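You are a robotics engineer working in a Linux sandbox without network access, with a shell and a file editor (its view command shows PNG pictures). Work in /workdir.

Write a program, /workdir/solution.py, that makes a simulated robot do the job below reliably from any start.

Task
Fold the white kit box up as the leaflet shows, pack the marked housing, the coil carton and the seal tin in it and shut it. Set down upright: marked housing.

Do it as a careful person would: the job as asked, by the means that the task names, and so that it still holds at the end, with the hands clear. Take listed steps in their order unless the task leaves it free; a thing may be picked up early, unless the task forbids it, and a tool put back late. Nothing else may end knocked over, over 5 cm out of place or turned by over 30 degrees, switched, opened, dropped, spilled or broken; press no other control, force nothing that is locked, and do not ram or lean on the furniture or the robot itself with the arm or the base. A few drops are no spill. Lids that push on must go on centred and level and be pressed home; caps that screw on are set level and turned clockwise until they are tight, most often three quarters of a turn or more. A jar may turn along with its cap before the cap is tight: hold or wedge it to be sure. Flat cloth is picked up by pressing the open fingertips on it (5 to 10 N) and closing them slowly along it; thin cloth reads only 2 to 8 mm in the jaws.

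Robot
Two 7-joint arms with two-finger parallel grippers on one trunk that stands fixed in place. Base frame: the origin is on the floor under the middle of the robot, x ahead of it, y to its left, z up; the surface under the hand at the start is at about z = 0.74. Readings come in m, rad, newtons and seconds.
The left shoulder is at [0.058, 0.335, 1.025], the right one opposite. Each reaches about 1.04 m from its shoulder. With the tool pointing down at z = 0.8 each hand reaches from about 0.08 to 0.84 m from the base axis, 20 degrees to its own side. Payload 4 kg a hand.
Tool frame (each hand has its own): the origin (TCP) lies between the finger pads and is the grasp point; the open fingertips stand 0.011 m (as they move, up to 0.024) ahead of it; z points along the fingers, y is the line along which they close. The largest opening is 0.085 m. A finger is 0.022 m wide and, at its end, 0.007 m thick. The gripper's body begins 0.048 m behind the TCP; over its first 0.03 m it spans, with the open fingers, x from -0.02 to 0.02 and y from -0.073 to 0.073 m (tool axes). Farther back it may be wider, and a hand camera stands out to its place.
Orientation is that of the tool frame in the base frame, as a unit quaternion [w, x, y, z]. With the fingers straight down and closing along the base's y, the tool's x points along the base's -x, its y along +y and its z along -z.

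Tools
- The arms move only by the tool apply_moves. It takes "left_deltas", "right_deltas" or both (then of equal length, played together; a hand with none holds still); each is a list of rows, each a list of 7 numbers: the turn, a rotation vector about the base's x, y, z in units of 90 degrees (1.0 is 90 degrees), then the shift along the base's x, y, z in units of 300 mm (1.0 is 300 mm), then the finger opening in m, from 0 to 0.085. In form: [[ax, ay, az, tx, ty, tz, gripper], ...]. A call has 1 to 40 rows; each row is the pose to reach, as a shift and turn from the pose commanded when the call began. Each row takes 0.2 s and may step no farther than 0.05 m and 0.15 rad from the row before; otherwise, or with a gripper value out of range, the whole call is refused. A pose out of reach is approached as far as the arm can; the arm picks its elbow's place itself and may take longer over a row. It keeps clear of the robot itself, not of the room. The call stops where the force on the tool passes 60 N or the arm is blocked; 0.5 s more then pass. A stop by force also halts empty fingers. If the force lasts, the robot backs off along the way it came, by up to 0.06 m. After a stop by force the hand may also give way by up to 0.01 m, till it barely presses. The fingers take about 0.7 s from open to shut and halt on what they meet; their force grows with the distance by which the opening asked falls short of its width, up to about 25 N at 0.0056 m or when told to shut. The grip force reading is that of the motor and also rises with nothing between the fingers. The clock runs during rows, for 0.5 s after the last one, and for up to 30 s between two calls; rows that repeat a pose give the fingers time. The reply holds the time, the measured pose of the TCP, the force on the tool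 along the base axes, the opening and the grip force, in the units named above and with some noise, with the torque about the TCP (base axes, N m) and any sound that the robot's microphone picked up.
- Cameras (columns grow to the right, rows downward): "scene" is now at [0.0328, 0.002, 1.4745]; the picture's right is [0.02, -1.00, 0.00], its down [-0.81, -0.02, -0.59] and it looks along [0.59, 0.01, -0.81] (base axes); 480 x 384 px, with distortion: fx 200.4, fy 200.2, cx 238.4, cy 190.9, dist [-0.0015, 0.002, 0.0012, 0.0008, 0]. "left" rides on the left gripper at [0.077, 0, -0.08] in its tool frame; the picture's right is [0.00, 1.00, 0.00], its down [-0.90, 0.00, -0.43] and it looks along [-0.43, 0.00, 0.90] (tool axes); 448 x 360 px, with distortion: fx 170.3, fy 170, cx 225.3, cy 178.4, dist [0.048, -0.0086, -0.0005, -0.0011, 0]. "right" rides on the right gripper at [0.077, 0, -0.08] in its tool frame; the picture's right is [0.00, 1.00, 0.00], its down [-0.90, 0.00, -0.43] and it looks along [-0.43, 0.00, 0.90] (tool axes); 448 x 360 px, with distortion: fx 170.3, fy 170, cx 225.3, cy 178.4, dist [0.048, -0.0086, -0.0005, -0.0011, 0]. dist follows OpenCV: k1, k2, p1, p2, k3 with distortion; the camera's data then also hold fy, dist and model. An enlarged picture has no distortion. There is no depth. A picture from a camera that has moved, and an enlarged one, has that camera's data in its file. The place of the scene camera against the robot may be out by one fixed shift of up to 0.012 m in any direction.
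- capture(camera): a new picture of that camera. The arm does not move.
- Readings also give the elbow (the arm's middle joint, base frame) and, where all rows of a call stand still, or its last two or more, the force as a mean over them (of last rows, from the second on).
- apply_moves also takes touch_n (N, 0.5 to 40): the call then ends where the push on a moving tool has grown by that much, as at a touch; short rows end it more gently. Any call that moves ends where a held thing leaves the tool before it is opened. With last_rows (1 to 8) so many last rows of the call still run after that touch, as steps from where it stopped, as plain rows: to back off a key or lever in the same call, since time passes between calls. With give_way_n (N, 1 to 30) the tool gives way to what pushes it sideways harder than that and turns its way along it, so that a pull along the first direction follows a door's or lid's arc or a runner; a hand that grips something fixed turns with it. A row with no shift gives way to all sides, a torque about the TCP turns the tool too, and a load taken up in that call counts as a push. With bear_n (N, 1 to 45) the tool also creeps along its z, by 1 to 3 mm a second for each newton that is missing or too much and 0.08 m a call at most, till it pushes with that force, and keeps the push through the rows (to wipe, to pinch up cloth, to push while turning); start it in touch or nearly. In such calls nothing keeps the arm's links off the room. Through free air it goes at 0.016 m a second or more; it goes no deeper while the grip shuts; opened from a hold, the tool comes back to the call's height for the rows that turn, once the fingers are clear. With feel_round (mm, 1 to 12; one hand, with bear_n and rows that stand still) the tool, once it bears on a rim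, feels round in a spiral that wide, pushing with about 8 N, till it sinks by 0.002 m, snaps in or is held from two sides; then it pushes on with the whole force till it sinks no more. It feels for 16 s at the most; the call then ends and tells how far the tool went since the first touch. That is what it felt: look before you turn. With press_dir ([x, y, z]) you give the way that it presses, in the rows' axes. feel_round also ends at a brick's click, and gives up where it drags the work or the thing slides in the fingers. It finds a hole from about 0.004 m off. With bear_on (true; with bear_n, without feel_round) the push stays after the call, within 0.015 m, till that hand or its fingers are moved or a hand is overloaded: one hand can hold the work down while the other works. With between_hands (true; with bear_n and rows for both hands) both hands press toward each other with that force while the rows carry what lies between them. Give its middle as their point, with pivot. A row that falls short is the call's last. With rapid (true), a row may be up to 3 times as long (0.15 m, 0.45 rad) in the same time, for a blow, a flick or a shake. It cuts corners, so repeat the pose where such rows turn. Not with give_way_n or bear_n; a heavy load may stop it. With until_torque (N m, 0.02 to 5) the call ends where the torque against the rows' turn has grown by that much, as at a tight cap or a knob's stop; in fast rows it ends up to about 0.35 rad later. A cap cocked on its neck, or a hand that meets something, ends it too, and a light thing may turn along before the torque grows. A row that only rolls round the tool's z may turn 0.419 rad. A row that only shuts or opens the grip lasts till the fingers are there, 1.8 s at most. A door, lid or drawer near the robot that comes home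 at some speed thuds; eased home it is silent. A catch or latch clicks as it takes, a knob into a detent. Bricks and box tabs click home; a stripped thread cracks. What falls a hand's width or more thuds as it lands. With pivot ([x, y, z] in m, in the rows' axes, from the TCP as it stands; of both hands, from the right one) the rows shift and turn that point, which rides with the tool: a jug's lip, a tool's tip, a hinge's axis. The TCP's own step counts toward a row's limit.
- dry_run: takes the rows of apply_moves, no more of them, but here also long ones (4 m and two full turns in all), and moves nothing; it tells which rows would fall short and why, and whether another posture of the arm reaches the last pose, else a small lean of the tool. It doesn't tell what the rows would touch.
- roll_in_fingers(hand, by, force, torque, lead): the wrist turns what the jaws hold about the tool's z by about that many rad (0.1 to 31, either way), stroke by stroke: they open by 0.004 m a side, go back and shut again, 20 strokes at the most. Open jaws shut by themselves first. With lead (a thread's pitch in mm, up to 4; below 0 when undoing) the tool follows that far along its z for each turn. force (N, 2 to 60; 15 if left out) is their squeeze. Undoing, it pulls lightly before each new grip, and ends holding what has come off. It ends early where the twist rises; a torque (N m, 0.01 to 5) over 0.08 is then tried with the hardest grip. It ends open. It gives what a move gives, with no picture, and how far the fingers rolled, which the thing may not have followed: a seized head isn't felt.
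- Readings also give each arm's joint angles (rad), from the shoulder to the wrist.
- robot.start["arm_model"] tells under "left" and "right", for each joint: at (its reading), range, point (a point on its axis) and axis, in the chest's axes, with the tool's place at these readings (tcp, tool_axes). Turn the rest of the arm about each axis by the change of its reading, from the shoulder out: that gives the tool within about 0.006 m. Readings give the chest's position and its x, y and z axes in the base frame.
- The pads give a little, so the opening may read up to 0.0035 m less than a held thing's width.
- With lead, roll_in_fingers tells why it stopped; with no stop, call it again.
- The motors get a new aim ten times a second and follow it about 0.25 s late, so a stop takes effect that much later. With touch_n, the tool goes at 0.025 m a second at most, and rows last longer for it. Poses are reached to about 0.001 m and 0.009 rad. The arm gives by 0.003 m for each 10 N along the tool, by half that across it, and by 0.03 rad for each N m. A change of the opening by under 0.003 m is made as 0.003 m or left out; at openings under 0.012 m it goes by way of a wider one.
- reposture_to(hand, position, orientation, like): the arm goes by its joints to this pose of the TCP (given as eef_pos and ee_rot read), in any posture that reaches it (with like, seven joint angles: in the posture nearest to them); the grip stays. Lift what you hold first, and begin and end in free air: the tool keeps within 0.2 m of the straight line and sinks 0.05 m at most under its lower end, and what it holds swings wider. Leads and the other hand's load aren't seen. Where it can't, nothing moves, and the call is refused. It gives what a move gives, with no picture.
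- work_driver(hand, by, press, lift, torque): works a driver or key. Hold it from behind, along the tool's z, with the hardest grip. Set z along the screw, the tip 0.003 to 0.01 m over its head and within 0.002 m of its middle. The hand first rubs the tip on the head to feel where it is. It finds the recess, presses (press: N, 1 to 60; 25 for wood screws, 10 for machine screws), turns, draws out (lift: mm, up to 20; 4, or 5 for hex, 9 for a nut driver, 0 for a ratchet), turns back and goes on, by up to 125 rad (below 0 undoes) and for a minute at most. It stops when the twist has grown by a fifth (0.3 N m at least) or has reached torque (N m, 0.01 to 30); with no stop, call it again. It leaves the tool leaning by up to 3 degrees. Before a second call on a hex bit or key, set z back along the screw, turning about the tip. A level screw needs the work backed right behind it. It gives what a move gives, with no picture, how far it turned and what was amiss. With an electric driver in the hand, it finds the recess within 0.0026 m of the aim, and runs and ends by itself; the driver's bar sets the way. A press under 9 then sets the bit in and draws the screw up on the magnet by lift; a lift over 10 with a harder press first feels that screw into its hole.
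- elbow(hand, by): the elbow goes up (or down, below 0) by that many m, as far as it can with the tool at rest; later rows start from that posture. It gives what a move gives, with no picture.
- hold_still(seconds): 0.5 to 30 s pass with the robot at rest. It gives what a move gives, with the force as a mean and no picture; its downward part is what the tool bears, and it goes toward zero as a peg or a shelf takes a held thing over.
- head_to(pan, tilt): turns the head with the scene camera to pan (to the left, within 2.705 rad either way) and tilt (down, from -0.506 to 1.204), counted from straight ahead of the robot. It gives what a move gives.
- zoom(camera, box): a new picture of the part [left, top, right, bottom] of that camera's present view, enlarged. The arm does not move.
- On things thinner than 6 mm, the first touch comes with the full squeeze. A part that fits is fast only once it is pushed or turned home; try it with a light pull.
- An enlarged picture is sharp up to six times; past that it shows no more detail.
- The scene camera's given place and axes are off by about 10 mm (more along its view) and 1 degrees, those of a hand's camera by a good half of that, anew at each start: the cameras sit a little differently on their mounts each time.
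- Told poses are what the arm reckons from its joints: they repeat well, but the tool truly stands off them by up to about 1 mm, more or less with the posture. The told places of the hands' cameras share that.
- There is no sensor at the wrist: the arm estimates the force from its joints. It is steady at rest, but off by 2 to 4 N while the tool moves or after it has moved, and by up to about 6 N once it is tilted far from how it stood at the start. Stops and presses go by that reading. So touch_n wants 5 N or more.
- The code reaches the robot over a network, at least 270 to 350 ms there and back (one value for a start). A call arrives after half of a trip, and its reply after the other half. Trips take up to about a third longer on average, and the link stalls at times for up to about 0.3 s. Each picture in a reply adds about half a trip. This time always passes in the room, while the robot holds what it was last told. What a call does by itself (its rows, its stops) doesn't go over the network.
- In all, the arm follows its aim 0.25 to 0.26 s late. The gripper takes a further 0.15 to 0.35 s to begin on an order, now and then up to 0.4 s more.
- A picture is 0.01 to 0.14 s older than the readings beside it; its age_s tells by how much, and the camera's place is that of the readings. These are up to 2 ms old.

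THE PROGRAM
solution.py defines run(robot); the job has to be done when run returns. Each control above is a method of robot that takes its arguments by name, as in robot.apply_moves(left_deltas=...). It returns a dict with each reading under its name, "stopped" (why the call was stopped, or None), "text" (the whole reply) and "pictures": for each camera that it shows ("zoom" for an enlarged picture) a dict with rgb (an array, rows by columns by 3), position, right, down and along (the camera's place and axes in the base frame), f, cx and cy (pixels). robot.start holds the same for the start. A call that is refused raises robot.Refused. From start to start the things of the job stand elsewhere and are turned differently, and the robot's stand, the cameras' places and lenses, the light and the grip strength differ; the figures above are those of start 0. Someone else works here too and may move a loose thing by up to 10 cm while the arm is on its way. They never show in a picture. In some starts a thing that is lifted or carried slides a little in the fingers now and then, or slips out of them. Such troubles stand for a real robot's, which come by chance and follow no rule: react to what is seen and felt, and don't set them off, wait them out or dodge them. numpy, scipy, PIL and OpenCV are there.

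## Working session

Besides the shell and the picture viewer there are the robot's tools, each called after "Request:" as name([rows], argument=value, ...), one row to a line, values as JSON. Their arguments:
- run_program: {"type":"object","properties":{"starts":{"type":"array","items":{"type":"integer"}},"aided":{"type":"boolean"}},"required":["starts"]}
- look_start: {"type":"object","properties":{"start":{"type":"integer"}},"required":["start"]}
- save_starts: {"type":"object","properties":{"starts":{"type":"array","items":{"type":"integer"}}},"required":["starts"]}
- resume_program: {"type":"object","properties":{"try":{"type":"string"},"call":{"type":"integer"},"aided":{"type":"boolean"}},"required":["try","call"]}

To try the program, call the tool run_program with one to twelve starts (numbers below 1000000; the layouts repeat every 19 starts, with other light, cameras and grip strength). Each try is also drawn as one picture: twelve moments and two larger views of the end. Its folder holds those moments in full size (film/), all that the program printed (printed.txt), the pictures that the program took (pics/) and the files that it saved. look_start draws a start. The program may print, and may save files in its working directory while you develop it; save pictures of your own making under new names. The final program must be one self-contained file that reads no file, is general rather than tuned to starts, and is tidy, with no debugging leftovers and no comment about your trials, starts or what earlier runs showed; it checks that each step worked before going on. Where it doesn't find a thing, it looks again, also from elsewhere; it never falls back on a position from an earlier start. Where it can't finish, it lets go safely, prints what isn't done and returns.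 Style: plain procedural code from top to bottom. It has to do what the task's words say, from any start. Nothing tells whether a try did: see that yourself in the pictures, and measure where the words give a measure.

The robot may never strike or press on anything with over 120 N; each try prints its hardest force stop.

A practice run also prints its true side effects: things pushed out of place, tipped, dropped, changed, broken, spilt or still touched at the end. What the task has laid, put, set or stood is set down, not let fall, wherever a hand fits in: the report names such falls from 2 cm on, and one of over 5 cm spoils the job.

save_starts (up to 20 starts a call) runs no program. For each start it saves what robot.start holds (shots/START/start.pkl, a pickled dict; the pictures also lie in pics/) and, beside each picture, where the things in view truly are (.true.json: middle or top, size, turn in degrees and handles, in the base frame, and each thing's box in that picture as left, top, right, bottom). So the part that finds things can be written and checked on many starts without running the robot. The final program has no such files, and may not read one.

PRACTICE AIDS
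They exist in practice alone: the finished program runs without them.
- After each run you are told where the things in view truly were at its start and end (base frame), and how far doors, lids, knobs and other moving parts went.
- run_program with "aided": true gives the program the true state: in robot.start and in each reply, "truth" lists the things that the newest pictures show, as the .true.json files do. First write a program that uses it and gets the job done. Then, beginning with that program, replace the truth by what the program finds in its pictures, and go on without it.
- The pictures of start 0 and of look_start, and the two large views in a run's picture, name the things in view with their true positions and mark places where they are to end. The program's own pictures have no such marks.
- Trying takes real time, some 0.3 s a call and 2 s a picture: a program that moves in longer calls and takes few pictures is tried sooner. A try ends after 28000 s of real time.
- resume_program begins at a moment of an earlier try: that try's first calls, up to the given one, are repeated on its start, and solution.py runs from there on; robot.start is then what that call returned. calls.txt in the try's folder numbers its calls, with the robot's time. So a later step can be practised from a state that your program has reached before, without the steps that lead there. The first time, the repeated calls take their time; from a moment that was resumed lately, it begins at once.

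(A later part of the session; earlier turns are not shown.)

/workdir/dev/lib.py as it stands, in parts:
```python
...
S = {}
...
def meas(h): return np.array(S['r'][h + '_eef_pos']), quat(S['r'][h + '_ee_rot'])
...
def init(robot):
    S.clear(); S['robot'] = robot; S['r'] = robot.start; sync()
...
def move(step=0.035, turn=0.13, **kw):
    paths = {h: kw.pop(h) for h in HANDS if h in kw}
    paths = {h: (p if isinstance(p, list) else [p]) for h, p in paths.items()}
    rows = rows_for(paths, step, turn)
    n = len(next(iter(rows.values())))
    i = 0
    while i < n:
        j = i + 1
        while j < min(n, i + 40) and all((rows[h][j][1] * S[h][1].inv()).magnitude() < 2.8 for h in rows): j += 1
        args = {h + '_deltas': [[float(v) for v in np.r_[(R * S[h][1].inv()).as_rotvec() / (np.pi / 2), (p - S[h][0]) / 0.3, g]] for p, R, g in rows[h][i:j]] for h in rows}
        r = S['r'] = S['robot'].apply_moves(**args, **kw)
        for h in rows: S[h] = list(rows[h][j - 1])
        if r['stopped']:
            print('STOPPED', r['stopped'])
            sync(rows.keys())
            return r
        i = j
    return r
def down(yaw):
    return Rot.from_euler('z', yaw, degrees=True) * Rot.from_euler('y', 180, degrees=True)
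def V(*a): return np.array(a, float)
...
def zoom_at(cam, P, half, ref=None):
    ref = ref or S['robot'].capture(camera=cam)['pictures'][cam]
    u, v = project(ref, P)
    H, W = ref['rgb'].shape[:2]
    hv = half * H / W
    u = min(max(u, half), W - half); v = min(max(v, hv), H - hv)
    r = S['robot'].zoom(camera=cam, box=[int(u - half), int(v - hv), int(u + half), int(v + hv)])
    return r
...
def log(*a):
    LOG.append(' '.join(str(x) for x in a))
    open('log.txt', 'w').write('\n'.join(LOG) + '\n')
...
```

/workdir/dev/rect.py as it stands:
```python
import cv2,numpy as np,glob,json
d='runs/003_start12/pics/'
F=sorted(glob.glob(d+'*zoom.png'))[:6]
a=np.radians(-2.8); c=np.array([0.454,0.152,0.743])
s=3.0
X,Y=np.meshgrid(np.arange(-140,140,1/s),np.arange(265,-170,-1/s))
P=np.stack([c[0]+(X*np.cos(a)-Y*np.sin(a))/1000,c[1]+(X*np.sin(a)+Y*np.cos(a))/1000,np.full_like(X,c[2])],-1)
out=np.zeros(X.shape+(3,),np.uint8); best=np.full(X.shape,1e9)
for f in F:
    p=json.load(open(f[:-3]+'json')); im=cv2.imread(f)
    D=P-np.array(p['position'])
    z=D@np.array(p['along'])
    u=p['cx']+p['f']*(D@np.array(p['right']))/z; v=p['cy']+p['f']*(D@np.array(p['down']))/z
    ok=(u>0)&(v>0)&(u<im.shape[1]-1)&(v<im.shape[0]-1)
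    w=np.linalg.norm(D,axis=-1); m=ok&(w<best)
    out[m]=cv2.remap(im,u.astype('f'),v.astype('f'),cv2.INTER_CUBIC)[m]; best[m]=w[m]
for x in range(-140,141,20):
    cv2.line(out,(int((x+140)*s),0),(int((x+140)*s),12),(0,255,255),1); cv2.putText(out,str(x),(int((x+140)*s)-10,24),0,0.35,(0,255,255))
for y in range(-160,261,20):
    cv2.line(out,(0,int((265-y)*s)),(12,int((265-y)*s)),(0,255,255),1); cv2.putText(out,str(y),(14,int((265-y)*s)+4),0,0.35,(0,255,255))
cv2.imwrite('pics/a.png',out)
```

```bash
cd /workdir; sed -i 's#runs/003_start12#runs/004_start12#; s#0.152,0.743#0.1535,0.7392#; s#\[0.454,#[0.4555,#' dev/rect.py; python3 dev/rect.py; ls runs/004_start12 runs/004_start12/*/ | head -30 | tr '\n' ' '; python3 -c "
import cv2,numpy as np,glob
d='runs/004_start12/pics/'
F=sorted(glob.glob(d+'*zoom.png'))
I=[cv2.resize(cv2.imread(f),(448,360)) for f in F]
g=lambda x:(255*(x/255.)**0.55).astype('uint8')
cv2.imwrite('pics/b.png',g(np.vstack([np.hstack(I[6:9]),np.hstack(I[9:12])])))
"
```

```text
runs/004_start12: calls.txt film film.png log.txt pics printed.txt solution.py  runs/004_start12/film/: 00_0s.png 01_0s.png 02_5s.png 03_5s.png 04_12s.png 05_12s.png 06_19s.png 07_19s.png 08_24s.png 09_24s.png 10_29s.png 11_29s.png  runs/004_start12/pics/: 000_left.json 000_left.png 000_right.json 000_right.png 000_scene.json 000_scene.png 
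```

View /workdir/pics/a.png

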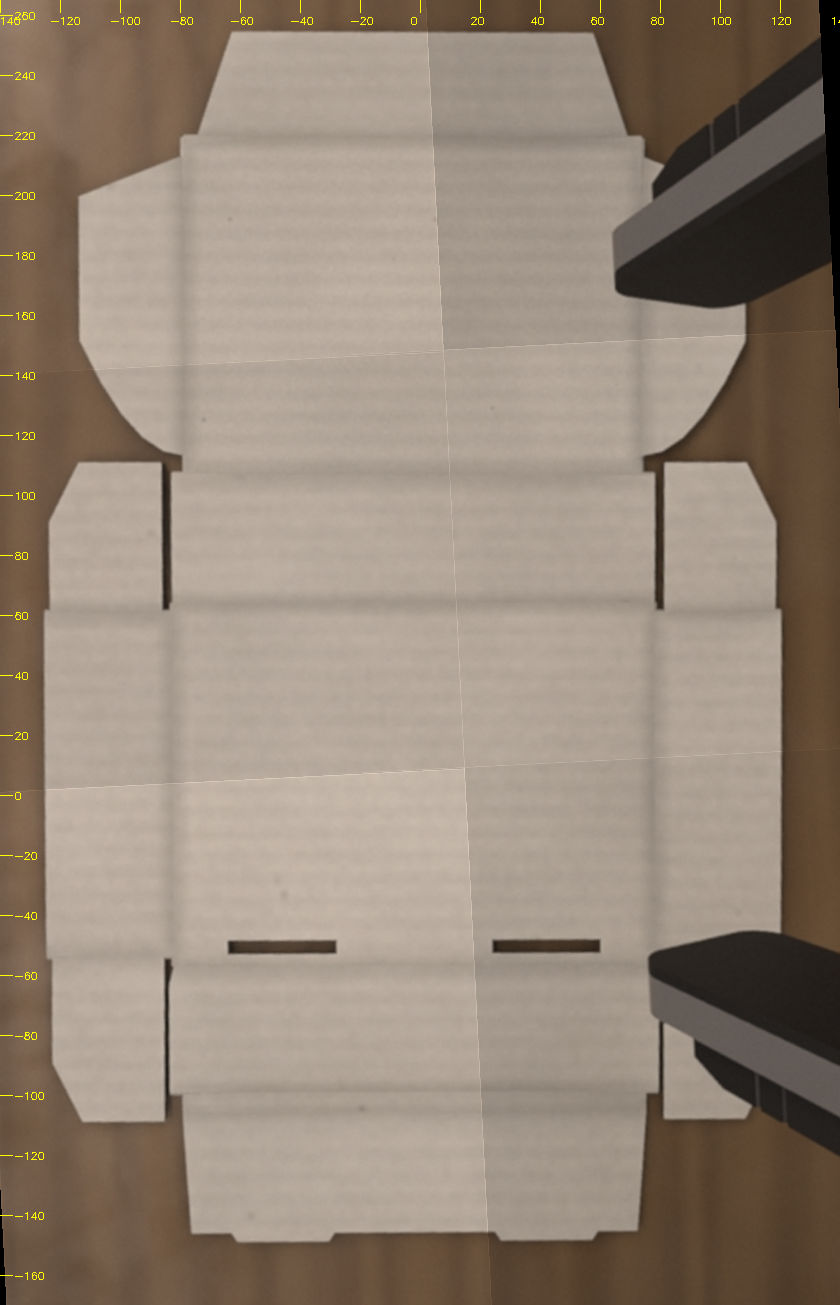

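View /workdir/pics/b.png

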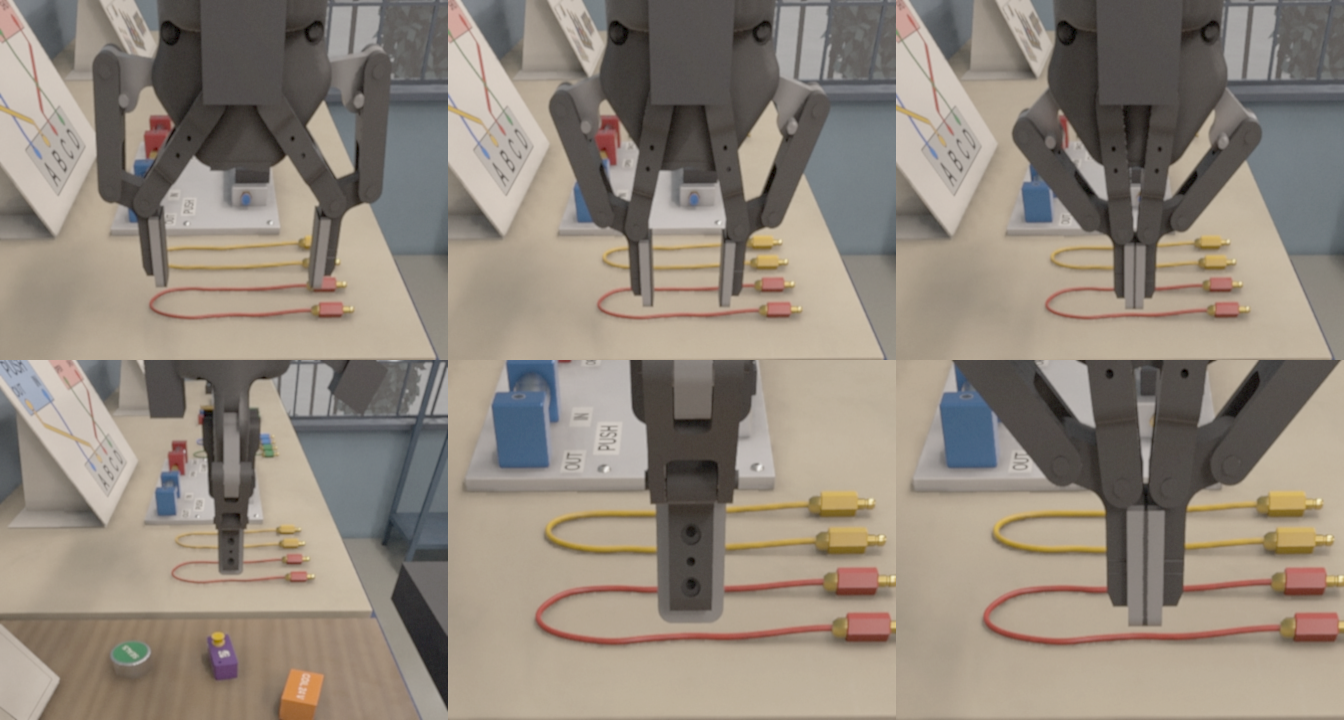

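```bash
cd /workdir; cat >> dev/lib.py <<'EOF'
# ---- box frame helpers (mm, z from the table) ----
def set_box(x, y, yaw, z=0.74):
    S['Bp'] = V(x, y, z); S['BR'] = Rot.from_euler('z', yaw, degrees=True)
def W(p): return S['Bp'] + S['BR'].apply(np.asarray(p, float) / 1000)
def Bx(P): return S['BR'].inv().apply(np.asarray(P) - S['Bp']) * 1000
def tipoff(g): return 0.011 + np.sqrt(0.0575 ** 2 - (g / 2 - 0.0055) ** 2) - 0.044
def ori(yaw, lean=0, to=0):
    """tool down, turned by yaw, its body leaning by lean degrees toward the azimuth to (box frame)"""
    a = np.radians(to)
    return Rot.from_rotvec(np.radians(lean) * V(-np.sin(a), np.cos(a), 0)) * down(yaw)
def pose(p, R, g=0.0, off=(0, 0, 0)):
    """the point off (mm, tool axes, from the middle of the fingertips) goes to p (mm, box frame); g in mm"""
    Rw = S['BR'] * R
    return (W(p) - Rw.apply(np.array(off) / 1000 + V(0, 0, tipoff(g / 1000))), Rw, g / 1000)
def tip(h, off=(0, 0, 0)):
    p, R = meas(h)
    return Bx(p + R.apply(np.array(off) / 1000 + V(0, 0, tipoff(max(0, min(0.085, S['r'][h + '_gripper_width']))))))
def force(h): return S['BR'].inv().apply(S['r'][h + '_wrist_force'])
SHORT = {'left side': 'Ls', 'right side': 'Rs', 'left front ear': 'LFe', 'right front ear': 'RFe', 'left back ear': 'LBe', 'right back ear': 'RBe', 'front wall': 'F', 'wall top': 'T', 'inner wall': 'I', 'back wall': 'B', 'lid': 'Lid', 'lid flap': 'Fl', 'left lid wing': 'Lw', 'right lid wing': 'Rw'}
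def state(tag='', r=None):
    r = r or S['r']; a = {}; b = ''
    for t in r.get('truth', []):
        if 'moves' in t and t['name'][14:] in SHORT: a[SHORT[t['name'][14:]]] = t['now']
        if t['name'] == 'white kit box': b = 'box %s %.0f t%s' % (np.round(Bx(t['centre'])).astype(int), t['yaw'], t['tilt'])
    f = lambda v: '[' + ' '.join('%.1f' % x for x in v) + ']'
    log('%s | t%.0f' % (tag, S['r']['t']), ' '.join('%s=%.0f' % (k, a[k]) for k in SHORT.values() if k in a), b,
        '| L', f(tip('left')), f(force('left')), 'g%.1f' % (S['r']['left_gripper_width'] * 1000), 'R', f(tip('right')), f(force('right')), 'g%.1f' % (S['r']['right_gripper_width'] * 1000), S['r']['stopped'] or '')
    return a
def snap(p=(0, 0, 20), half=45, cam='scene'):
    if cam != 'scene' or 'ref' not in S: ref = S['robot'].capture(camera=cam)['pictures'][cam]
    else: ref = S['ref']
    if cam == 'scene': S['ref'] = ref
    return zoom_at(cam, W(p), half, ref)
def true_box(r=None):
    for t in (r or S['r'])['truth']:
        if t['name'] == 'white kit box': set_box(t['centre'][0], t['centre'][1], t['yaw'])
def hold(n=2): return move(left=[tuple(S['left'])] * n)
EOF
cat > dev/e2.py <<'EOF'
def run(robot):
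    init(robot); true_box()
    RL=ori(0,25,90); RR=ori(0,15,-90)
    move(left=pose((-10,45,80),RL), right=pose((-130,-10,80),RR))
    state('over')
    move(left=pose((-10,45,15),RL), right=pose((-140,-10,15),RR))
    state('low')
    move(left=pose((-10,45,0),RL),touch_n=8); state('touch L')
    hold(); state('hold')
    move(right=pose((-140,-10,-3),RR),touch_n=6); state('touch R')
    z0=tip('right')[2]
    r=snap((-80,0,10)); state('pic',r)
    def arc(a,rad): 
        a=np.radians(a); return pose((-81.5-rad*np.cos(a)-11,-10,z0+0.7+rad*np.sin(a)),RR)
    move(right=arc(0,45)); state('a')
    move(right=arc(0,41),step=0.002); state('push')
    for a in (5,10,20,30,45):
        move(right=arc(a,40.5),step=0.003); state('arc%d'%a)
    r=snap((-80,0,10)); state('pic',r)
    move(right=[pose((-140,-10,30),RR)],step=0.005); state('rel')
    for x in (-100,-91,-85,-75,-65):
        move(right=[pose((-135,-10,25),RR),pose((x-11,-10,28),RR)],step=0.005); state('in%d'%x)
        move(right=[pose((-135,-10,25),RR)],step=0.008); state('rel')
    r=snap((-80,0,10)); state('pic',r)
    S['r']=robot.hold_still(seconds=10); state('wait')
EOF
cat dev/lib.py dev/e2.py > solution.py
```

```text
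(no output)
```

Request:
run_program(starts=[12], aided=true)

```text
start 12: the program ran to its end; ended at 58 s after 28 calls; force stops 0; side effects: kit box is still touched; picture: runs/005_start12/film.png
truly, at the start (base frame, m): white kit box middle [0.454, 0.152, 0.741], turned -3.0 degrees; marked housing middle [0.461, -0.198, 0.756], turned 101.0 degrees; white kit box inside top [0.454, 0.153, 0.743], turned -3.0 degrees; coil carton middle [0.374, -0.121, 0.755], turned 73.0 degrees; seal tin middle [0.57, -0.194, 0.75], turned -49.0 degrees; white kit box right side middle [0.557, 0.147, 0.741], turned to 0.0 degrees (shut 90.0, open 0.0); white kit box right front ear middle [0.553, 0.062, 0.741], turned to -0.0 degrees (shut 90.0, open 0.0); white kit box front wall middle [0.45, 0.069, 0.741], turned to -0.0 degrees (shut 90.0, open 0.0); white kit box right back ear middle [0.561, 0.229, 0.741], turned to 0.0 degrees (shut 90.0, open 0.0); white kit box wall top middle [0.449, 0.044, 0.741], turned to -0.0 degrees (shut 90.0, open 0.0); white kit box back wall middle [0.458, 0.235, 0.741], turned to -0.0 degrees (shut 90.0, open 0.0); white kit box inner wall middle [0.448, 0.019, 0.741], turned to 0.0 degrees (shut 90.0, open 0.0); white kit box left side middle [0.351, 0.157, 0.741], turned to 0.0 degrees (shut 90.0, open 0.0); leaflet middle [0.769, 0.034, 0.873], turned -96.0 degrees; white kit box right lid wing middle [0.555, 0.311, 0.741], turned to 0.0 degrees (shut 90.0, open 0.0); white kit box left front ear middle [0.347, 0.072, 0.741], turned to -0.0 degrees (shut 90.0, open 0.0)
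truly, at the end (base frame, m): white kit box middle [0.456, 0.152, 0.741], turned -2.0 degrees; marked housing middle [0.461, -0.198, 0.756], turned 101.0 degrees; white kit box inside top [0.456, 0.154, 0.743], turned -2.0 degrees; coil carton middle [0.374, -0.121, 0.755], turned 73.0 degrees; seal tin middle [0.57, -0.194, 0.75], turned -49.0 degrees; white kit box back wall middle [0.46, 0.235, 0.741], turned to 0.0 degrees (shut 90.0, open 0.0); white kit box left side middle [0.353, 0.156, 0.741], turned to 0.0 degrees (shut 90.0, open 0.0); white kit box left front ear middle [0.35, 0.071, 0.742], turned to -0.0 degrees (shut 90.0, open 0.0); white kit box left back ear middle [0.357, 0.239, 0.742], turned to 0.0 degrees (shut 90.0, open 0.0); white kit box lid middle [0.463, 0.313, 0.741], turned to -0.0 degrees (shut 90.0, open 0.0); white kit box right back ear middle [0.562, 0.231, 0.742], turned to 0.0 degrees (shut 90.0, open 0.0); white kit box right side middle [0.559, 0.148, 0.742], turned to 0.0 degrees (shut 90.0, open 0.0); white kit box left lid wing middle [0.37, 0.32, 0.741], turned to 0.0 degrees (shut 90.0, open 0.0); white kit box front wall middle [0.453, 0.069, 0.741], turned to -0.0 degrees (shut 90.0, open 0.0); white kit box right lid wing middle [0.555, 0.312, 0.741], turned to 0.0 degrees (shut 90.0, open 0.0); white kit box wall top middle [0.452, 0.044, 0.741], turned to -0.0 degrees (shut 90.0, open 0.0)
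truly, parts that move: white kit box right side turns from 90 (shut) to 0 (open) degrees: 0 at the start, 0 to 0 on the way, 0 at the end; white kit box right front ear turns from 90 (shut) to 0 (open) degrees: -0 at the start, -0 to -0 on the way, -0 at the end; white kit box front wall turns from 90 (shut) to 0 (open) degrees: -0 at the start, -0 to -0 on the way, -0 at the end; white kit box right back ear turns from 90 (shut) to 0 (open) degrees: 0 at the start, 0 to 0 on the way, 0 at the end; white kit box wall top turns from 90 (shut) to 0 (open) degrees: -0 at the start, -0 to -0 on the way, -0 at the end; white kit box back wall turns from 90 (shut) to 0 (open) degrees: -0 at the start, -0 to -0 on the way, 0 at the end; white kit box inner wall turns from 90 (shut) to 0 (open) degrees: 0 at the start, 0 to 0 on the way, 0 at the end; white kit box left side turns from 90 (shut) to 0 (open) degrees: 0 at the start, 0 to 0 on the way, 0 at the end
STOPPED stopped in row 1 (left hand): the force on the tool changed by as much as was asked; the commanded pose now lies on the row's line, as far along as the tool got
STOPPED stopped in row 1 (right hand): the force on the tool changed by as much as was asked; the commanded pose now lies on the row's line, as far along as the tool got
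```

```bash
cd /workdir; cat > dev/last.sh <<'EOF'
#!/bin/bash
# usage: last.sh [cols] : prints the log of the newest run and tiles its zooms
cd /workdir; d=$(ls -d runs/* | sort | tail -1); echo $d
cat $d/log.txt 2>/dev/null; grep -v '^$' $d/printed.txt | tail -15 | cut -c1-300
python3 - "$d" "${1:-3}" <<'PY'
import cv2,numpy as np,glob,sys
F=sorted(glob.glob(sys.argv[1]+'/pics/*zoom.png')); c=int(sys.argv[2])
if F:
    I=[]
    for f in F[-12:]:
        x=cv2.resize(cv2.imread(f),(480,384)); x=(255*np.clip(x/np.percentile(x,99.5),0,1)**0.8).astype('uint8')
        cv2.putText(x,f.split('/')[-1][:3],(5,15),0,0.5,(0,255,255)); I.append(x)
    c=min(c,len(I))
    while len(I)%c: I.append(I[0]*0)
    cv2.imwrite('pics/z.png',np.vstack([np.hstack(I[i:i+c]) for i in range(0,len(I),c)]))
PY
EOF
chmod +x dev/last.sh; dev/last.sh
```

```text
runs/005_start12
over | t4 Ls=0 Rs=0 LFe=-0 LBe=0 RBe=0 F=-0 T=-0 B=-0 Lid=-0 Lw=0 Rw=0 box [0 0 1] -3 t0 | L [-9.7 44.2 80.3] [0.6 -0.8 0.6] g0.0 R [-129.4 -10.9 80.7] [0.7 -0.6 0.5] g0.0 
low | t6 Ls=0 Rs=0 LFe=-0 LBe=0 RBe=0 F=-0 T=-0 B=-0 Lid=-0 Lw=0 Rw=0 box [0 0 1] -3 t0 | L [-10.0 44.6 15.1] [1.2 -0.9 1.1] g0.0 R [-139.5 -10.3 15.7] [1.0 -0.0 1.3] g0.0 
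touch L | t7 Ls=0 Rs=0 LFe=-0 LBe=0 RBe=0 F=-0 T=-0 B=0 Lid=-0 Lw=0 Rw=0 box [0 0 1] -3 t0 | L [-10.1 45.0 4.3] [0.6 0.1 3.5] g0.0 R [-139.6 -10.5 15.6] [1.2 -0.0 1.1] g0.0 stopped in row 1 (left hand): the force on the tool changed by as much as was asked; the commanded pose now lies on the row's line, as far along as the tool got
hold | t8 Ls=0 Rs=0 LFe=-0 LBe=0 RBe=0 F=-0 T=-0 B=0 Lid=-0 Lw=0 Rw=0 box [0 0 1] -3 t0 | L [-10.1 45.0 4.4] [0.6 0.0 3.3] g0.0 R [-139.6 -10.5 15.5] [1.2 0.1 1.2] g0.0 
touch R | t10 Ls=0 Rs=0 LFe=-0 LBe=0 RBe=0 F=-0 T=-0 B=0 Lid=-0 Lw=0 Rw=0 box [0 0 1] -3 t0 | L [-10.1 45.0 4.6] [1.0 -0.2 1.7] g0.0 R [-140.1 -11.0 0.1] [0.8 -0.3 2.2] g0.0 stopped in row 1 (right hand): the force on the tool changed by as much as was asked; the commanded pose now lies on the row's line, as far along as the tool got
pic | t10 Ls=0 Rs=0 LFe=-0 LBe=0 RBe=0 F=-0 T=-0 B=0 Lid=-0 Lw=0 Rw=-0 box [0 0 1] -3 t0 | L [-10.1 45.0 4.6] [1.0 -0.2 1.7] g0.0 R [-140.1 -11.0 0.1] [0.8 -0.3 2.2] g0.0 stopped in row 1 (right hand): the force on the tool changed by as much as was asked; the commanded pose now lies on the row's line, as far along as the tool got
a | t12 Ls=0 Rs=0 LFe=-0 LBe=0 RBe=0 F=-0 T=-0 B=0 Lid=-0 Lw=0 Rw=-0 box [0 0 1] -3 t0 | L [-10.1 45.0 4.6] [0.8 -0.5 1.4] g0.0 R [-136.9 -9.4 0.1] [1.2 -0.8 1.4] g0.0 
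push | t14 Ls=0 Rs=0 LFe=0 LBe=0 RBe=0 F=0 T=-0 B=-0 Lid=0 Lw=0 Rw=0 box [2 0 1] -2 t0 | L [-10.1 45.1 4.6] [1.0 0.4 1.4] g0.0 R [-133.3 -9.1 0.6] [1.7 -0.6 0.6] g0.0 
arc5 | t15 Ls=0 Rs=0 LFe=0 LBe=0 RBe=0 F=0 T=-0 B=-0 Lid=0 Lw=0 Rw=0 box [2 0 1] -2 t0 | L [-10.1 45.1 4.6] [1.0 0.2 1.5] g0.0 R [-132.5 -9.3 4.0] [1.0 -0.0 0.9] g0.0 
arc10 | t16 Ls=0 Rs=0 LFe=0 LBe=0 RBe=0 F=0 T=-0 B=0 Lid=0 Lw=0 Rw=0 box [2 0 1] -2 t0 | L [-10.1 45.1 4.6] [1.3 0.4 1.3] g0.0 R [-131.9 -9.3 7.9] [0.4 -1.0 -0.4] g0.0 
arc20 | t18 Ls=0 Rs=0 LFe=0 LBe=0 RBe=0 F=0 T=-0 B=0 Lid=0 Lw=0 Rw=0 box [2 0 1] -2 t0 | L [-10.1 45.1 4.6] [1.2 0.1 1.4] g0.0 R [-130.1 -8.7 14.2] [0.1 0.8 0.5] g0.0 
arc30 | t19 Ls=0 Rs=0 LFe=0 LBe=0 RBe=0 F=0 T=-0 B=0 Lid=0 Lw=0 Rw=0 box [2 0 1] -2 t0 | L [-10.1 45.1 4.6] [1.2 0.6 1.5] g0.0 R [-126.7 -8.9 21.0] [0.6 -1.2 0.2] g0.0 
arc45 | t21 Ls=0 Rs=0 LFe=0 LBe=0 RBe=0 F=-0 T=-0 B=0 Lid=0 Lw=0 Rw=0 box [2 0 1] -2 t0 | L [-10.1 45.1 4.6] [1.0 0.2 1.4] g0.0 R [-121.3 -9.0 28.9] [0.6 -0.4 0.6] g0.0 
pic | t21 Ls=0 Rs=0 LFe=0 LBe=0 RBe=0 F=-0 T=-0 B=0 Lid=-0 Lw=0 Rw=0 box [2 0 1] -2 t0 | L [-10.1 45.1 4.6] [1.0 0.2 1.4] g0.0 R [-121.3 -9.0 28.9] [0.6 -0.4 0.6] g0.0 
rel | t23 Ls=0 Rs=0 LFe=0 LBe=0 RBe=0 F=-0 T=-0 B=0 Lid=-0 Lw=0 Rw=0 box [2 0 1] -2 t0 | L [-10.1 45.1 4.6] [0.9 0.1 1.5] g0.0 R [-139.6 -8.8 29.7] [1.6 0.2 0.6] g0.0 
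in-100 | t25 Ls=0 Rs=0 LFe=0 LBe=0 RBe=0 F=-0 T=-0 B=0 Lid=-0 Lw=0 Rw=0 box [2 0 1] -2 t0 | L [-10.1 45.1 4.6] [0.7 0.0 1.6] g0.0 R [-111.1 -9.0 27.4] [1.8 -0.9 0.8] g0.0 
rel | t27 Ls=0 Rs=0 LFe=0 LBe=0 RBe=0 F=-0 T=-0 B=0 Lid=-0 Lw=0 Rw=0 box [2 0 1] -2 t0 | L [-10.1 45.0 4.6] [0.9 0.2 1.6] g0.0 R [-134.6 -8.8 24.6] [1.3 -2.0 0.0] g0.0 
in-91 | t29 Ls=0 Rs=0 LFe=0 LBe=0 RBe=0 F=-0 T=-0 B=0 Lid=-0 Lw=0 Rw=0 box [2 0 1] -2 t0 | L [-10.1 45.0 4.6] [0.8 0.0 1.6] g0.0 R [-101.9 -8.3 28.1] [1.0 1.1 0.2] g0.0 
rel | t31 Ls=0 Rs=0 LFe=0 LBe=0 RBe=0 F=-0 T=-0 B=0 Lid=-0 Lw=0 Rw=0 box [2 0 1] -2 t0 | L [-10.1 45.0 4.6] [0.9 -0.2 1.4] g0.0 R [-135.1 -8.6 24.3] [1.1 -1.1 0.3] g0.0 
in-85 | t34 Ls=0 Rs=0 LFe=0 LBe=0 RBe=0 F=-0 T=-0 B=0 Lid=-0 Lw=0 Rw=0 box [2 0 1] -2 t0 | L [-10.1 45.0 4.6] [1.0 -0.1 1.0] g0.0 R [-96.3 -8.6 27.3] [0.4 -0.7 -0.9] g0.0 
rel | t36 Ls=0 Rs=0 LFe=0 LBe=0 RBe=0 F=-0 T=-0 B=0 Lid=-0 Lw=0 Rw=0 box [2 0 1] -2 t0 | L [-10.1 45.0 4.6] [1.1 0.1 1.2] g0.0 R [-135.0 -9.1 24.6] [2.5 -1.3 -0.6] g0.0 
in-75 | t38 Ls=0 Rs=0 LFe=0 LBe=0 RBe=0 F=-0 T=-0 B=0 Lid=-0 Lw=0 Rw=0 box [2 0 1] -2 t0 | L [-10.1 45.0 4.6] [0.9 -0.2 1.5] g0.0 R [-85.9 -9.0 27.3] [1.6 -1.5 -0.7] g0.0 
rel | t41 Ls=0 Rs=0 LFe=0 LBe=0 RBe=0 F=-0 T=-0 B=0 Lid=-0 Lw=0 Rw=0 box [2 0 1] -2 t0 | L [-10.1 45.0 4.6] [1.0 -0.1 1.3] g0.0 R [-135.4 -9.3 24.4] [2.3 -0.9 0.2] g0.0 
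in-65 | t44 Ls=0 Rs=0 LFe=0 LBe=0 RBe=0 F=-0 T=-0 I=0 B=0 Lid=-0 Lw=0 box [2 0 1] -2 t0 | L [-10.1 45.0 4.6] [1.0 -0.0 1.5] g0.0 R [-76.0 -8.5 27.8] [1.2 -1.0 0.7] g0.0 
rel | t47 Ls=0 Rs=0 LFe=0 LBe=0 RBe=0 F=-0 T=-0 B=0 Lid=-0 Lw=0 Rw=0 box [2 0 1] -2 t0 | L [-10.1 45.0 4.6] [1.1 0.2 1.4] g0.0 R [-134.8 -9.3 24.6] [2.4 -1.3 -0.4] g0.0 
pic | t47 Ls=0 Rs=0 LFe=0 LBe=0 RBe=0 F=-0 T=-0 B=0 Lid=-0 Lw=0 Rw=0 box [2 0 1] -2 t0 | L [-10.1 45.0 4.6] [1.1 0.2 1.4] g0.0 R [-134.8 -9.3 24.6] [2.4 -1.3 -0.4] g0.0 
wait | t58 Ls=0 Rs=0 LFe=-0 LBe=0 RBe=0 F=-0 T=-0 B=0 Lid=-0 Lw=0 Rw=0 box [2 0 1] -2 t0 | L [-10.1 45.0 4.6] [0.9 -0.4 1.5] g0.0 R [-134.7 -9.0 24.7] [2.3 -1.3 -0.5] g0.0 
STOPPED stopped in row 1 (left hand): the force on the tool changed by as much as was asked; the commanded pose now lies on the row's line, as far along as the tool got
STOPPED stopped in row 1 (right hand): the force on the tool changed by as much as was asked; the commanded pose now lies on the row's line, as far along as the tool got
```

```bash
cd /workdir; python3 - <<'EOF'
s=open('dev/lib.py').read()
s=s.replace("' '.join('%s=%.0f' % (k, a[k]) for k in SHORT.values() if k in a)","' '.join('%s=%.0f' % (k, a[k]) for k in SHORT.values() if k in a and abs(a[k]) > 0.6)")
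s=s.replace("S['r']['stopped'] or '')","(S['r']['stopped'] or '')[:60])")
s=s.replace("print('STOPPED', r['stopped'])","pass")
s=s.replace("return 0.011 + np.sqrt","return 0.0097 + np.sqrt")
s=s.replace("'[' + ' '.join('%.1f' % x for x in v) + ']'","','.join('%.1f' % x for x in v)")
s=s.replace("f(force('left'))","'F' + ','.join('%.0f' % x for x in force('left'))").replace("f(force('right'))","'F' + ','.join('%.0f' % x for x in force('right'))")
open('dev/lib.py','w').write(s)
EOF
cat > dev/e2.py <<'EOF'
def run(robot):
    init(robot); true_box()
    RL=ori(0,25,90); RR=ori(0,15,-90)
    move(left=pose((-10,45,80),RL), right=pose((-130,-10,80),RR))
    move(left=pose((-10,45,15),RL), right=pose((-140,-10,15),RR))
    move(left=pose((-10,45,0),RL),right=pose((-140,-10,2),RR),step=0.004); state('touch L')
    def arc(a,rad): 
        a=np.radians(a); return pose((-81.5-rad*np.cos(a)-11,-10,2+rad*np.sin(a)),RR)
    move(right=arc(0,44)); state('a')
    move(right=arc(0,40),step=0.002); state('push')
    for a in (5,10,20,30,45):
        move(right=arc(a,40),step=0.003); state('arc%d'%a)
    r=snap((-80,0,10))
    move(right=[pose((-140,-10,30),RR)],step=0.005); state('rel')
    for x in (-100,-91,-85,-75,-65):
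        move(right=[pose((-135,-10,10),RR),pose((x-11,-10,28),RR)],step=0.005); state('in%d'%x)
        move(right=[pose((-135,-10,25),RR)],step=0.008); state('rel')
    r=snap((-80,0,10))
    S['r']=robot.hold_still(seconds=10); state('wait')
EOF
cat dev/lib.py dev/e2.py > solution.py
```

```text
(no output)
```

Request:
run_program(starts=[12], aided=true)

```text
start 12: the program ran to its end; ended at 57 s after 25 calls; force stops 0; side effects: kit box is still touched; picture: runs/006_start12/film.png
truly, at the start (base frame, m): white kit box middle [0.454, 0.152, 0.741], turned -3.0 degrees; marked housing middle [0.461, -0.198, 0.756], turned 101.0 degrees; white kit box inside top [0.454, 0.153, 0.743], turned -3.0 degrees; coil carton middle [0.374, -0.121, 0.755], turned 73.0 degrees; seal tin middle [0.57, -0.194, 0.75], turned -49.0 degrees; white kit box right side middle [0.557, 0.147, 0.741], turned to 0.0 degrees (shut 90.0, open 0.0); white kit box right front ear middle [0.553, 0.062, 0.741], turned to -0.0 degrees (shut 90.0, open 0.0); white kit box front wall middle [0.45, 0.069, 0.741], turned to -0.0 degrees (shut 90.0, open 0.0); white kit box right back ear middle [0.561, 0.229, 0.741], turned to 0.0 degrees (shut 90.0, open 0.0); white kit box wall top middle [0.449, 0.044, 0.741], turned to -0.0 degrees (shut 90.0, open 0.0); white kit box back wall middle [0.458, 0.235, 0.741], turned to -0.0 degrees (shut 90.0, open 0.0); white kit box inner wall middle [0.448, 0.019, 0.741], turned to 0.0 degrees (shut 90.0, open 0.0); white kit box left side middle [0.351, 0.157, 0.741], turned to 0.0 degrees (shut 90.0, open 0.0); leaflet middle [0.769, 0.034, 0.873], turned -96.0 degrees; white kit box right lid wing middle [0.555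, 0.311, 0.741], turned to 0.0 degrees (shut 90.0, open 0.0); white kit box left front ear middle [0.347, 0.072, 0.741], turned to -0.0 degrees (shut 90.0, open 0.0)
truly, at the end (base frame, m): white kit box middle [0.455, 0.151, 0.741], turned -3.0 degrees; marked housing middle [0.461, -0.198, 0.756], turned 101.0 degrees; white kit box inside top [0.455, 0.153, 0.743], turned -3.0 degrees; coil carton middle [0.374, -0.121, 0.755], turned 73.0 degrees; seal tin middle [0.57, -0.194, 0.75], turned -49.0 degrees; white kit box back wall middle [0.459, 0.235, 0.741], turned to 0.1 degrees (shut 90.0, open 0.0); white kit box left side middle [0.352, 0.156, 0.742], turned to 0.6 degrees (shut 90.0, open 0.0); white kit box left front ear middle [0.349, 0.071, 0.742], turned to -0.0 degrees (shut 90.0, open 0.0); white kit box left back ear middle [0.356, 0.238, 0.742], turned to 0.1 degrees (shut 90.0, open 0.0); white kit box lid middle [0.462, 0.312, 0.742], turned to -0.1 degrees (shut 90.0, open 0.0); white kit box right back ear middle [0.562, 0.229, 0.742], turned to 0.1 degrees (shut 90.0, open 0.0); white kit box right side middle [0.558, 0.147, 0.742], turned to 0.1 degrees (shut 90.0, open 0.0); white kit box left lid wing middle [0.37, 0.319, 0.741], turned to 0.0 degrees (shut 90.0, open 0.0); white kit box front wall middle [0.452, 0.068, 0.742], turned to -0.0 degrees (shut 90.0, open 0.0); white kit box right lid wing middle [0.555, 0.311, 0.742], turned to -0.0 degrees (shut 90.0, open 0.0); white kit box wall top middle [0.45, 0.043, 0.742], turned to -0.0 degrees (shut 90.0, open 0.0)
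truly, parts that move: white kit box right side turns from 90 (shut) to 0 (open) degrees: 0 at the start, 0 to 0.1 on the way, 0.1 at the end; white kit box right front ear turns from 90 (shut) to 0 (open) degrees: -0 at the start, -0 to -0 on the way, -0 at the end; white kit box front wall turns from 90 (shut) to 0 (open) degrees: -0 at the start, -0 to -0 on the way, -0 at the end; white kit box right back ear turns from 90 (shut) to 0 (open) degrees: 0 at the start, 0 to 0.1 on the way, 0.1 at the end; white kit box wall top turns from 90 (shut) to 0 (open) degrees: -0 at the start, -0 to -0 on the way, -0 at the end; white kit box back wall turns from 90 (shut) to 0 (open) degrees: -0 at the start, -0 to 0.1 on the way, 0.1 at the end; white kit box inner wall turns from 90 (shut) to 0 (open) degrees: 0 at the start, 0 to 0 on the way, -0 at the end; white kit box left side turns from 90 (shut) to 0 (open) degrees: 0 at the start, 0 to 5.4 on the way, 0.6 at the end
```

```bash
cd /workdir; dev/last.sh
```

```text
runs/006_start12
touch L | t7  box [0 0 1] -3 t0 | L -9.7,44.5,4.6 F-2,1,13 g0.0 R -140.2,-10.3,2.3 F-0,-0,-0 g0.0 
a | t8  box [0 0 1] -3 t0 | L -9.8,44.5,4.6 F-2,1,13 g0.0 R -137.3,-10.0,2.2 F-0,-0,0 g0.0 
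push | t9  box [0 0 1] -3 t0 | L -9.6,44.5,4.6 F-1,0,13 g0.0 R -135.2,-10.4,1.9 F-4,-1,-0 g0.0 
arc5 | t10 Ls=3 box [1 0 1] -3 t0 | L -9.4,44.4,4.6 F-1,0,13 g0.0 R -134.8,-10.6,4.6 F-3,-1,-0 g0.0 
arc10 | t11 Ls=5 box [ 1 -1  1] -3 t0 | L -8.9,44.4,4.6 F-0,-0,12 g0.0 R -133.5,-11.1,7.7 F-3,0,-1 g0.0 
arc20 | t13  box [ 1 -1  1] -3 t0 | L -8.8,44.4,4.6 F-1,0,12 g0.0 R -130.1,-10.5,15.7 F1,0,1 g0.0 
arc30 | t14  box [ 1 -1  1] -3 t0 | L -8.8,44.4,4.6 F-0,-0,12 g0.0 R -126.7,-10.5,22.5 F2,-2,0 g0.0 
arc45 | t16  box [ 1 -1  1] -3 t0 | L -8.8,44.3,4.6 F-1,0,12 g0.0 R -120.9,-10.6,30.5 F0,0,1 g0.0 
rel | t18  box [ 1 -1  1] -3 t0 | L -8.8,44.3,4.6 F-0,0,13 g0.0 R -140.4,-10.7,29.8 F3,0,-0 g0.0 
in-100 | t21  box [ 1 -1  1] -3 t0 | L -8.8,44.3,4.6 F-0,-0,12 g0.0 R -111.0,-10.9,28.0 F-1,-0,0 g0.0 
rel | t23  box [ 1 -1  1] -3 t0 | L -8.8,44.3,4.6 F-0,-0,12 g0.0 R -135.0,-10.5,24.6 F1,0,0 g0.0 
in-91 | t26  box [ 1 -1  1] -3 t0 | L -8.7,44.3,4.6 F-1,-0,12 g0.0 R -102.7,-10.2,28.2 F1,-0,1 g0.0 
rel | t28  box [ 1 -1  1] -3 t0 | L -8.7,44.3,4.6 F-0,-0,12 g0.0 R -134.9,-10.7,24.7 F1,-0,-1 g0.0 
in-85 | t31  box [ 1 -1  1] -3 t0 | L -8.7,44.3,4.6 F-0,-0,12 g0.0 R -96.4,-10.7,28.3 F1,1,1 g0.0 
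rel | t33  box [ 1 -1  1] -3 t0 | L -8.7,44.3,4.6 F-0,-0,12 g0.0 R -135.3,-10.8,25.5 F1,1,-0 g0.0 
in-75 | t36  box [ 1 -1  1] -3 t0 | L -8.7,44.2,4.6 F-0,-0,12 g0.0 R -86.4,-10.4,27.9 F1,-0,0 g0.0 
rel | t39  box [ 1 -1  1] -3 t0 | L -8.7,44.2,4.6 F-0,-0,12 g0.0 R -134.9,-10.7,25.1 F2,-0,1 g0.0 
in-65 | t43  box [ 1 -1  1] -3 t0 | L -8.7,44.2,4.6 F-0,-0,12 g0.0 R -76.3,-10.7,28.6 F-0,0,1 g0.0 
rel | t45  box [ 1 -1  1] -3 t0 | L -8.7,44.2,4.6 F-0,-0,12 g0.0 R -135.1,-10.5,25.5 F2,-0,-0 g0.0 
wait | t56  box [ 1 -1  1] -3 t0 | L -8.7,44.2,4.6 F-0,-0,12 g0.0 R -135.0,-10.4,25.6 F2,-0,-0 g0.0 
```

```bash
cd /workdir; cat > dev/e2.py <<'EOF'
def run(robot):
    init(robot); true_box()
    RL=ori(0,35,90); RR=ori(90,4,180)
    # tool y = -x of the box: the outer finger is the +y one
    def fin(x,z,R=RR,y=-30): return pose((x,y,z),R,85,(0,42.5,0))
    move(left=pose((-20,50,80),RL), right=fin(-130,80))
    move(left=pose((-20,50,15),RL), right=fin(-130,15))
    move(left=pose((-20,50,0),RL),right=fin(-128,1),step=0.004); state('touch L')
    def arc(a,rad): 
        a=np.radians(a); return fin(-81.5-rad*np.cos(a),1+rad*np.sin(a))
    move(right=arc(0,43)); state('a')
    move(right=arc(0,39),step=0.002); state('push')
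    for a in (5,10,20,30,45):
        move(right=arc(a,39),step=0.003); state('arc%d'%a)
    r=snap((-80,0,10))
    move(right=[fin(-130,10)],step=0.005); state('rel')
    for x in (-100,-91,-83,-75,-65):
        move(right=[fin(-115,12),fin(x,25)],step=0.005); state('in%d'%x)
        move(right=[fin(-125,15)],step=0.008); state('rel')
    r=snap((-80,0,10))
    S['r']=robot.hold_still(seconds=10); state('wait')
EOF
cat dev/lib.py dev/e2.py > solution.py
```

```text
(no output)
```

Request:
run_program(starts=[12], aided=true)

```text
start 12: the program ran to its end; ended at 56 s after 25 calls; force stops 0; side effects: kit box is still touched; picture: runs/007_start12/film.png
truly, at the start (base frame, m): white kit box middle [0.454, 0.152, 0.741], turned -3.0 degrees; marked housing middle [0.461, -0.198, 0.756], turned 101.0 degrees; white kit box inside top [0.454, 0.153, 0.743], turned -3.0 degrees; coil carton middle [0.374, -0.121, 0.755], turned 73.0 degrees; seal tin middle [0.57, -0.194, 0.75], turned -49.0 degrees; white kit box right side middle [0.557, 0.147, 0.741], turned to 0.0 degrees (shut 90.0, open 0.0); white kit box right front ear middle [0.553, 0.062, 0.741], turned to -0.0 degrees (shut 90.0, open 0.0); white kit box front wall middle [0.45, 0.069, 0.741], turned to -0.0 degrees (shut 90.0, open 0.0); white kit box right back ear middle [0.561, 0.229, 0.741], turned to 0.0 degrees (shut 90.0, open 0.0); white kit box wall top middle [0.449, 0.044, 0.741], turned to -0.0 degrees (shut 90.0, open 0.0); white kit box back wall middle [0.458, 0.235, 0.741], turned to -0.0 degrees (shut 90.0, open 0.0); white kit box inner wall middle [0.448, 0.019, 0.741], turned to 0.0 degrees (shut 90.0, open 0.0); white kit box left side middle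 [0.351, 0.157, 0.741], turned to 0.0 degrees (shut 90.0, open 0.0); leaflet middle [0.769, 0.034, 0.873], turned -96.0 degrees; white kit box right lid wing middle [0.555, 0.311, 0.741], turned to 0.0 degrees (shut 90.0, open 0.0); white kit box left front ear middle [0.347, 0.072, 0.741], turned to -0.0 degrees (shut 90.0, open 0.0)
truly, at the end (base frame, m): white kit box middle [0.455, 0.151, 0.741], turned -3.0 degrees; marked housing middle [0.461, -0.198, 0.756], turned 101.0 degrees; white kit box inside top [0.455, 0.153, 0.743], turned -3.0 degrees; coil carton middle [0.374, -0.121, 0.755], turned 73.0 degrees; seal tin middle [0.57, -0.194, 0.75], turned -49.0 degrees; white kit box back wall middle [0.459, 0.234, 0.741], turned to 0.1 degrees (shut 90.0, open 0.0); white kit box left side middle [0.352, 0.156, 0.742], turned to 0.9 degrees (shut 90.0, open 0.0); white kit box left front ear middle [0.349, 0.071, 0.742], turned to -0.0 degrees (shut 90.0, open 0.0); white kit box left back ear middle [0.356, 0.238, 0.742], turned to 0.1 degrees (shut 90.0, open 0.0); white kit box lid middle [0.462, 0.312, 0.742], turned to -0.1 degrees (shut 90.0, open 0.0); white kit box front wall middle [0.452, 0.068, 0.742], turned to -0.0 degrees (shut 90.0, open 0.0); white kit box wall top middle [0.451, 0.043, 0.742], turned to -0.0 degrees (shut 90.0, open 0.0); white kit box left lid wing middle [0.37, 0.319, 0.742], turned to -0.0 degrees (shut 90.0, open 0.0); white kit box right back ear middle [0.562, 0.229, 0.742], turned to 0.1 degrees (shut 90.0, open 0.0); white kit box inner wall middle [0.449, 0.019, 0.742], turned to -0.0 degrees (shut 90.0, open 0.0); white kit box right side middle [0.558, 0.147, 0.742], turned to 0.0 degrees (shut 90.0, open 0.0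)
truly, parts that move: white kit box right side turns from 90 (shut) to 0 (open) degrees: 0 at the start, 0 to 0 on the way, 0 at the end; white kit box right front ear turns from 90 (shut) to 0 (open) degrees: -0 at the start, -0 to -0 on the way, -0 at the end; white kit box front wall turns from 90 (shut) to 0 (open) degrees: -0 at the start, -0 to -0 on the way, -0 at the end; white kit box right back ear turns from 90 (shut) to 0 (open) degrees: 0 at the start, 0 to 0.1 on the way, 0.1 at the end; white kit box wall top turns from 90 (shut) to 0 (open) degrees: -0 at the start, -0 to -0 on the way, -0 at the end; white kit box back wall turns from 90 (shut) to 0 (open) degrees: -0 at the start, -0 to 0.1 on the way, 0.1 at the end; white kit box inner wall turns from 90 (shut) to 0 (open) degrees: 0 at the start, 0 to 0 on the way, -0 at the end; white kit box left side turns from 90 (shut) to 0 (open) degrees: 0 at the start, 0 to 4 on the way, 0.9 at the end
```

```bash
cd /workdir; dev/last.sh
```

```text
runs/007_start12
touch L | t7  box [0 0 1] -3 t0 | L -20.3,50.0,4.9 F-0,2,12 g0.0 R -85.7,-30.6,4.2 F0,0,1 g85.1 
a | t9  box [0 0 1] -3 t0 | L -20.2,50.0,4.8 F-0,2,14 g0.0 R -81.9,-30.2,4.1 F1,1,1 g85.1 
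push | t10  box [1 0 1] -3 t0 | L -19.9,49.9,4.8 F-1,2,14 g0.0 R -80.9,-30.3,4.1 F-3,1,1 g85.1 
arc5 | t11 Ls=4 box [ 1 -1  1] -3 t0 | L -19.7,49.8,4.8 F-0,2,13 g0.0 R -80.2,-30.4,6.9 F-2,-0,0 g85.1 
arc10 | t12 Ls=1 box [ 1 -1  1] -3 t0 | L -19.5,49.9,4.8 F-0,2,13 g0.0 R -77.7,-30.5,11.1 F1,-0,0 g85.1 
arc20 | t14 Ls=1 box [ 1 -1  1] -3 t0 | L -19.5,49.8,4.8 F0,2,13 g0.0 R -75.5,-30.3,17.6 F1,0,0 g85.1 
arc30 | t15 Ls=1 box [ 1 -1  1] -3 t0 | L -19.5,49.8,4.8 F0,2,13 g0.0 R -73.2,-29.8,23.4 F0,-1,-1 g85.1 
arc45 | t17 Ls=1 box [ 1 -1  1] -3 t0 | L -19.5,49.8,4.8 F0,2,14 g0.0 R -66.6,-30.3,32.3 F0,0,0 g85.1 
rel | t20 Ls=1 box [ 1 -1  1] -3 t0 | L -19.5,49.8,4.8 F1,2,14 g0.0 R -87.9,-30.1,13.1 F1,0,0 g85.1 
in-100 | t22 Ls=1 box [ 1 -1  1] -3 t0 | L -19.5,49.8,4.8 F0,2,14 g0.0 R -58.0,-30.4,28.7 F2,1,0 g85.1 
rel | t24 Ls=1 box [ 1 -1  1] -3 t0 | L -19.4,49.8,4.8 F0,2,13 g0.0 R -82.3,-30.6,18.9 F0,-1,-0 g85.1 
in-91 | t26 Ls=1 box [ 1 -1  1] -3 t0 | L -19.4,49.7,4.8 F0,2,13 g0.0 R -49.2,-30.4,28.5 F1,-0,1 g85.1 
rel | t28 Ls=1 box [ 1 -1  1] -3 t0 | L -19.4,49.7,4.8 F0,2,14 g0.0 R -82.7,-29.9,18.1 F-0,0,-0 g85.1 
in-83 | t31 Ls=1 box [ 1 -1  1] -3 t0 | L -19.4,49.7,4.8 F0,1,13 g0.0 R -41.1,-30.3,28.3 F1,1,1 g85.1 
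rel | t33 Ls=1 box [ 1 -1  1] -3 t0 | L -19.4,49.7,4.9 F0,2,13 g0.0 R -82.5,-30.3,18.3 F1,-1,0 g85.1 
in-75 | t36 Ls=1 box [ 1 -1  1] -3 t0 | L -19.4,49.7,4.9 F0,1,13 g0.0 R -32.6,-30.0,28.3 F-0,-1,-1 g85.1 
rel | t38 Ls=1 box [ 1 -1  1] -3 t0 | L -19.4,49.6,4.9 F0,1,13 g0.0 R -83.0,-30.6,18.3 F2,-0,0 g85.1 
in-65 | t42 Ls=1 box [ 1 -1  1] -3 t0 | L -19.3,49.6,4.8 F0,1,13 g0.0 R -22.7,-29.8,28.6 F0,1,1 g85.1 
rel | t44 Ls=1 box [ 1 -1  1] -3 t0 | L -19.3,49.6,4.9 F1,2,13 g0.0 R -82.7,-30.6,18.8 F0,-0,1 g85.1 
wait | t56 Ls=1 box [ 1 -1  1] -3 t0 | L -19.3,49.5,4.9 F1,1,14 g0.0 R -82.5,-30.6,18.8 F0,-0,1 g85.1 
```

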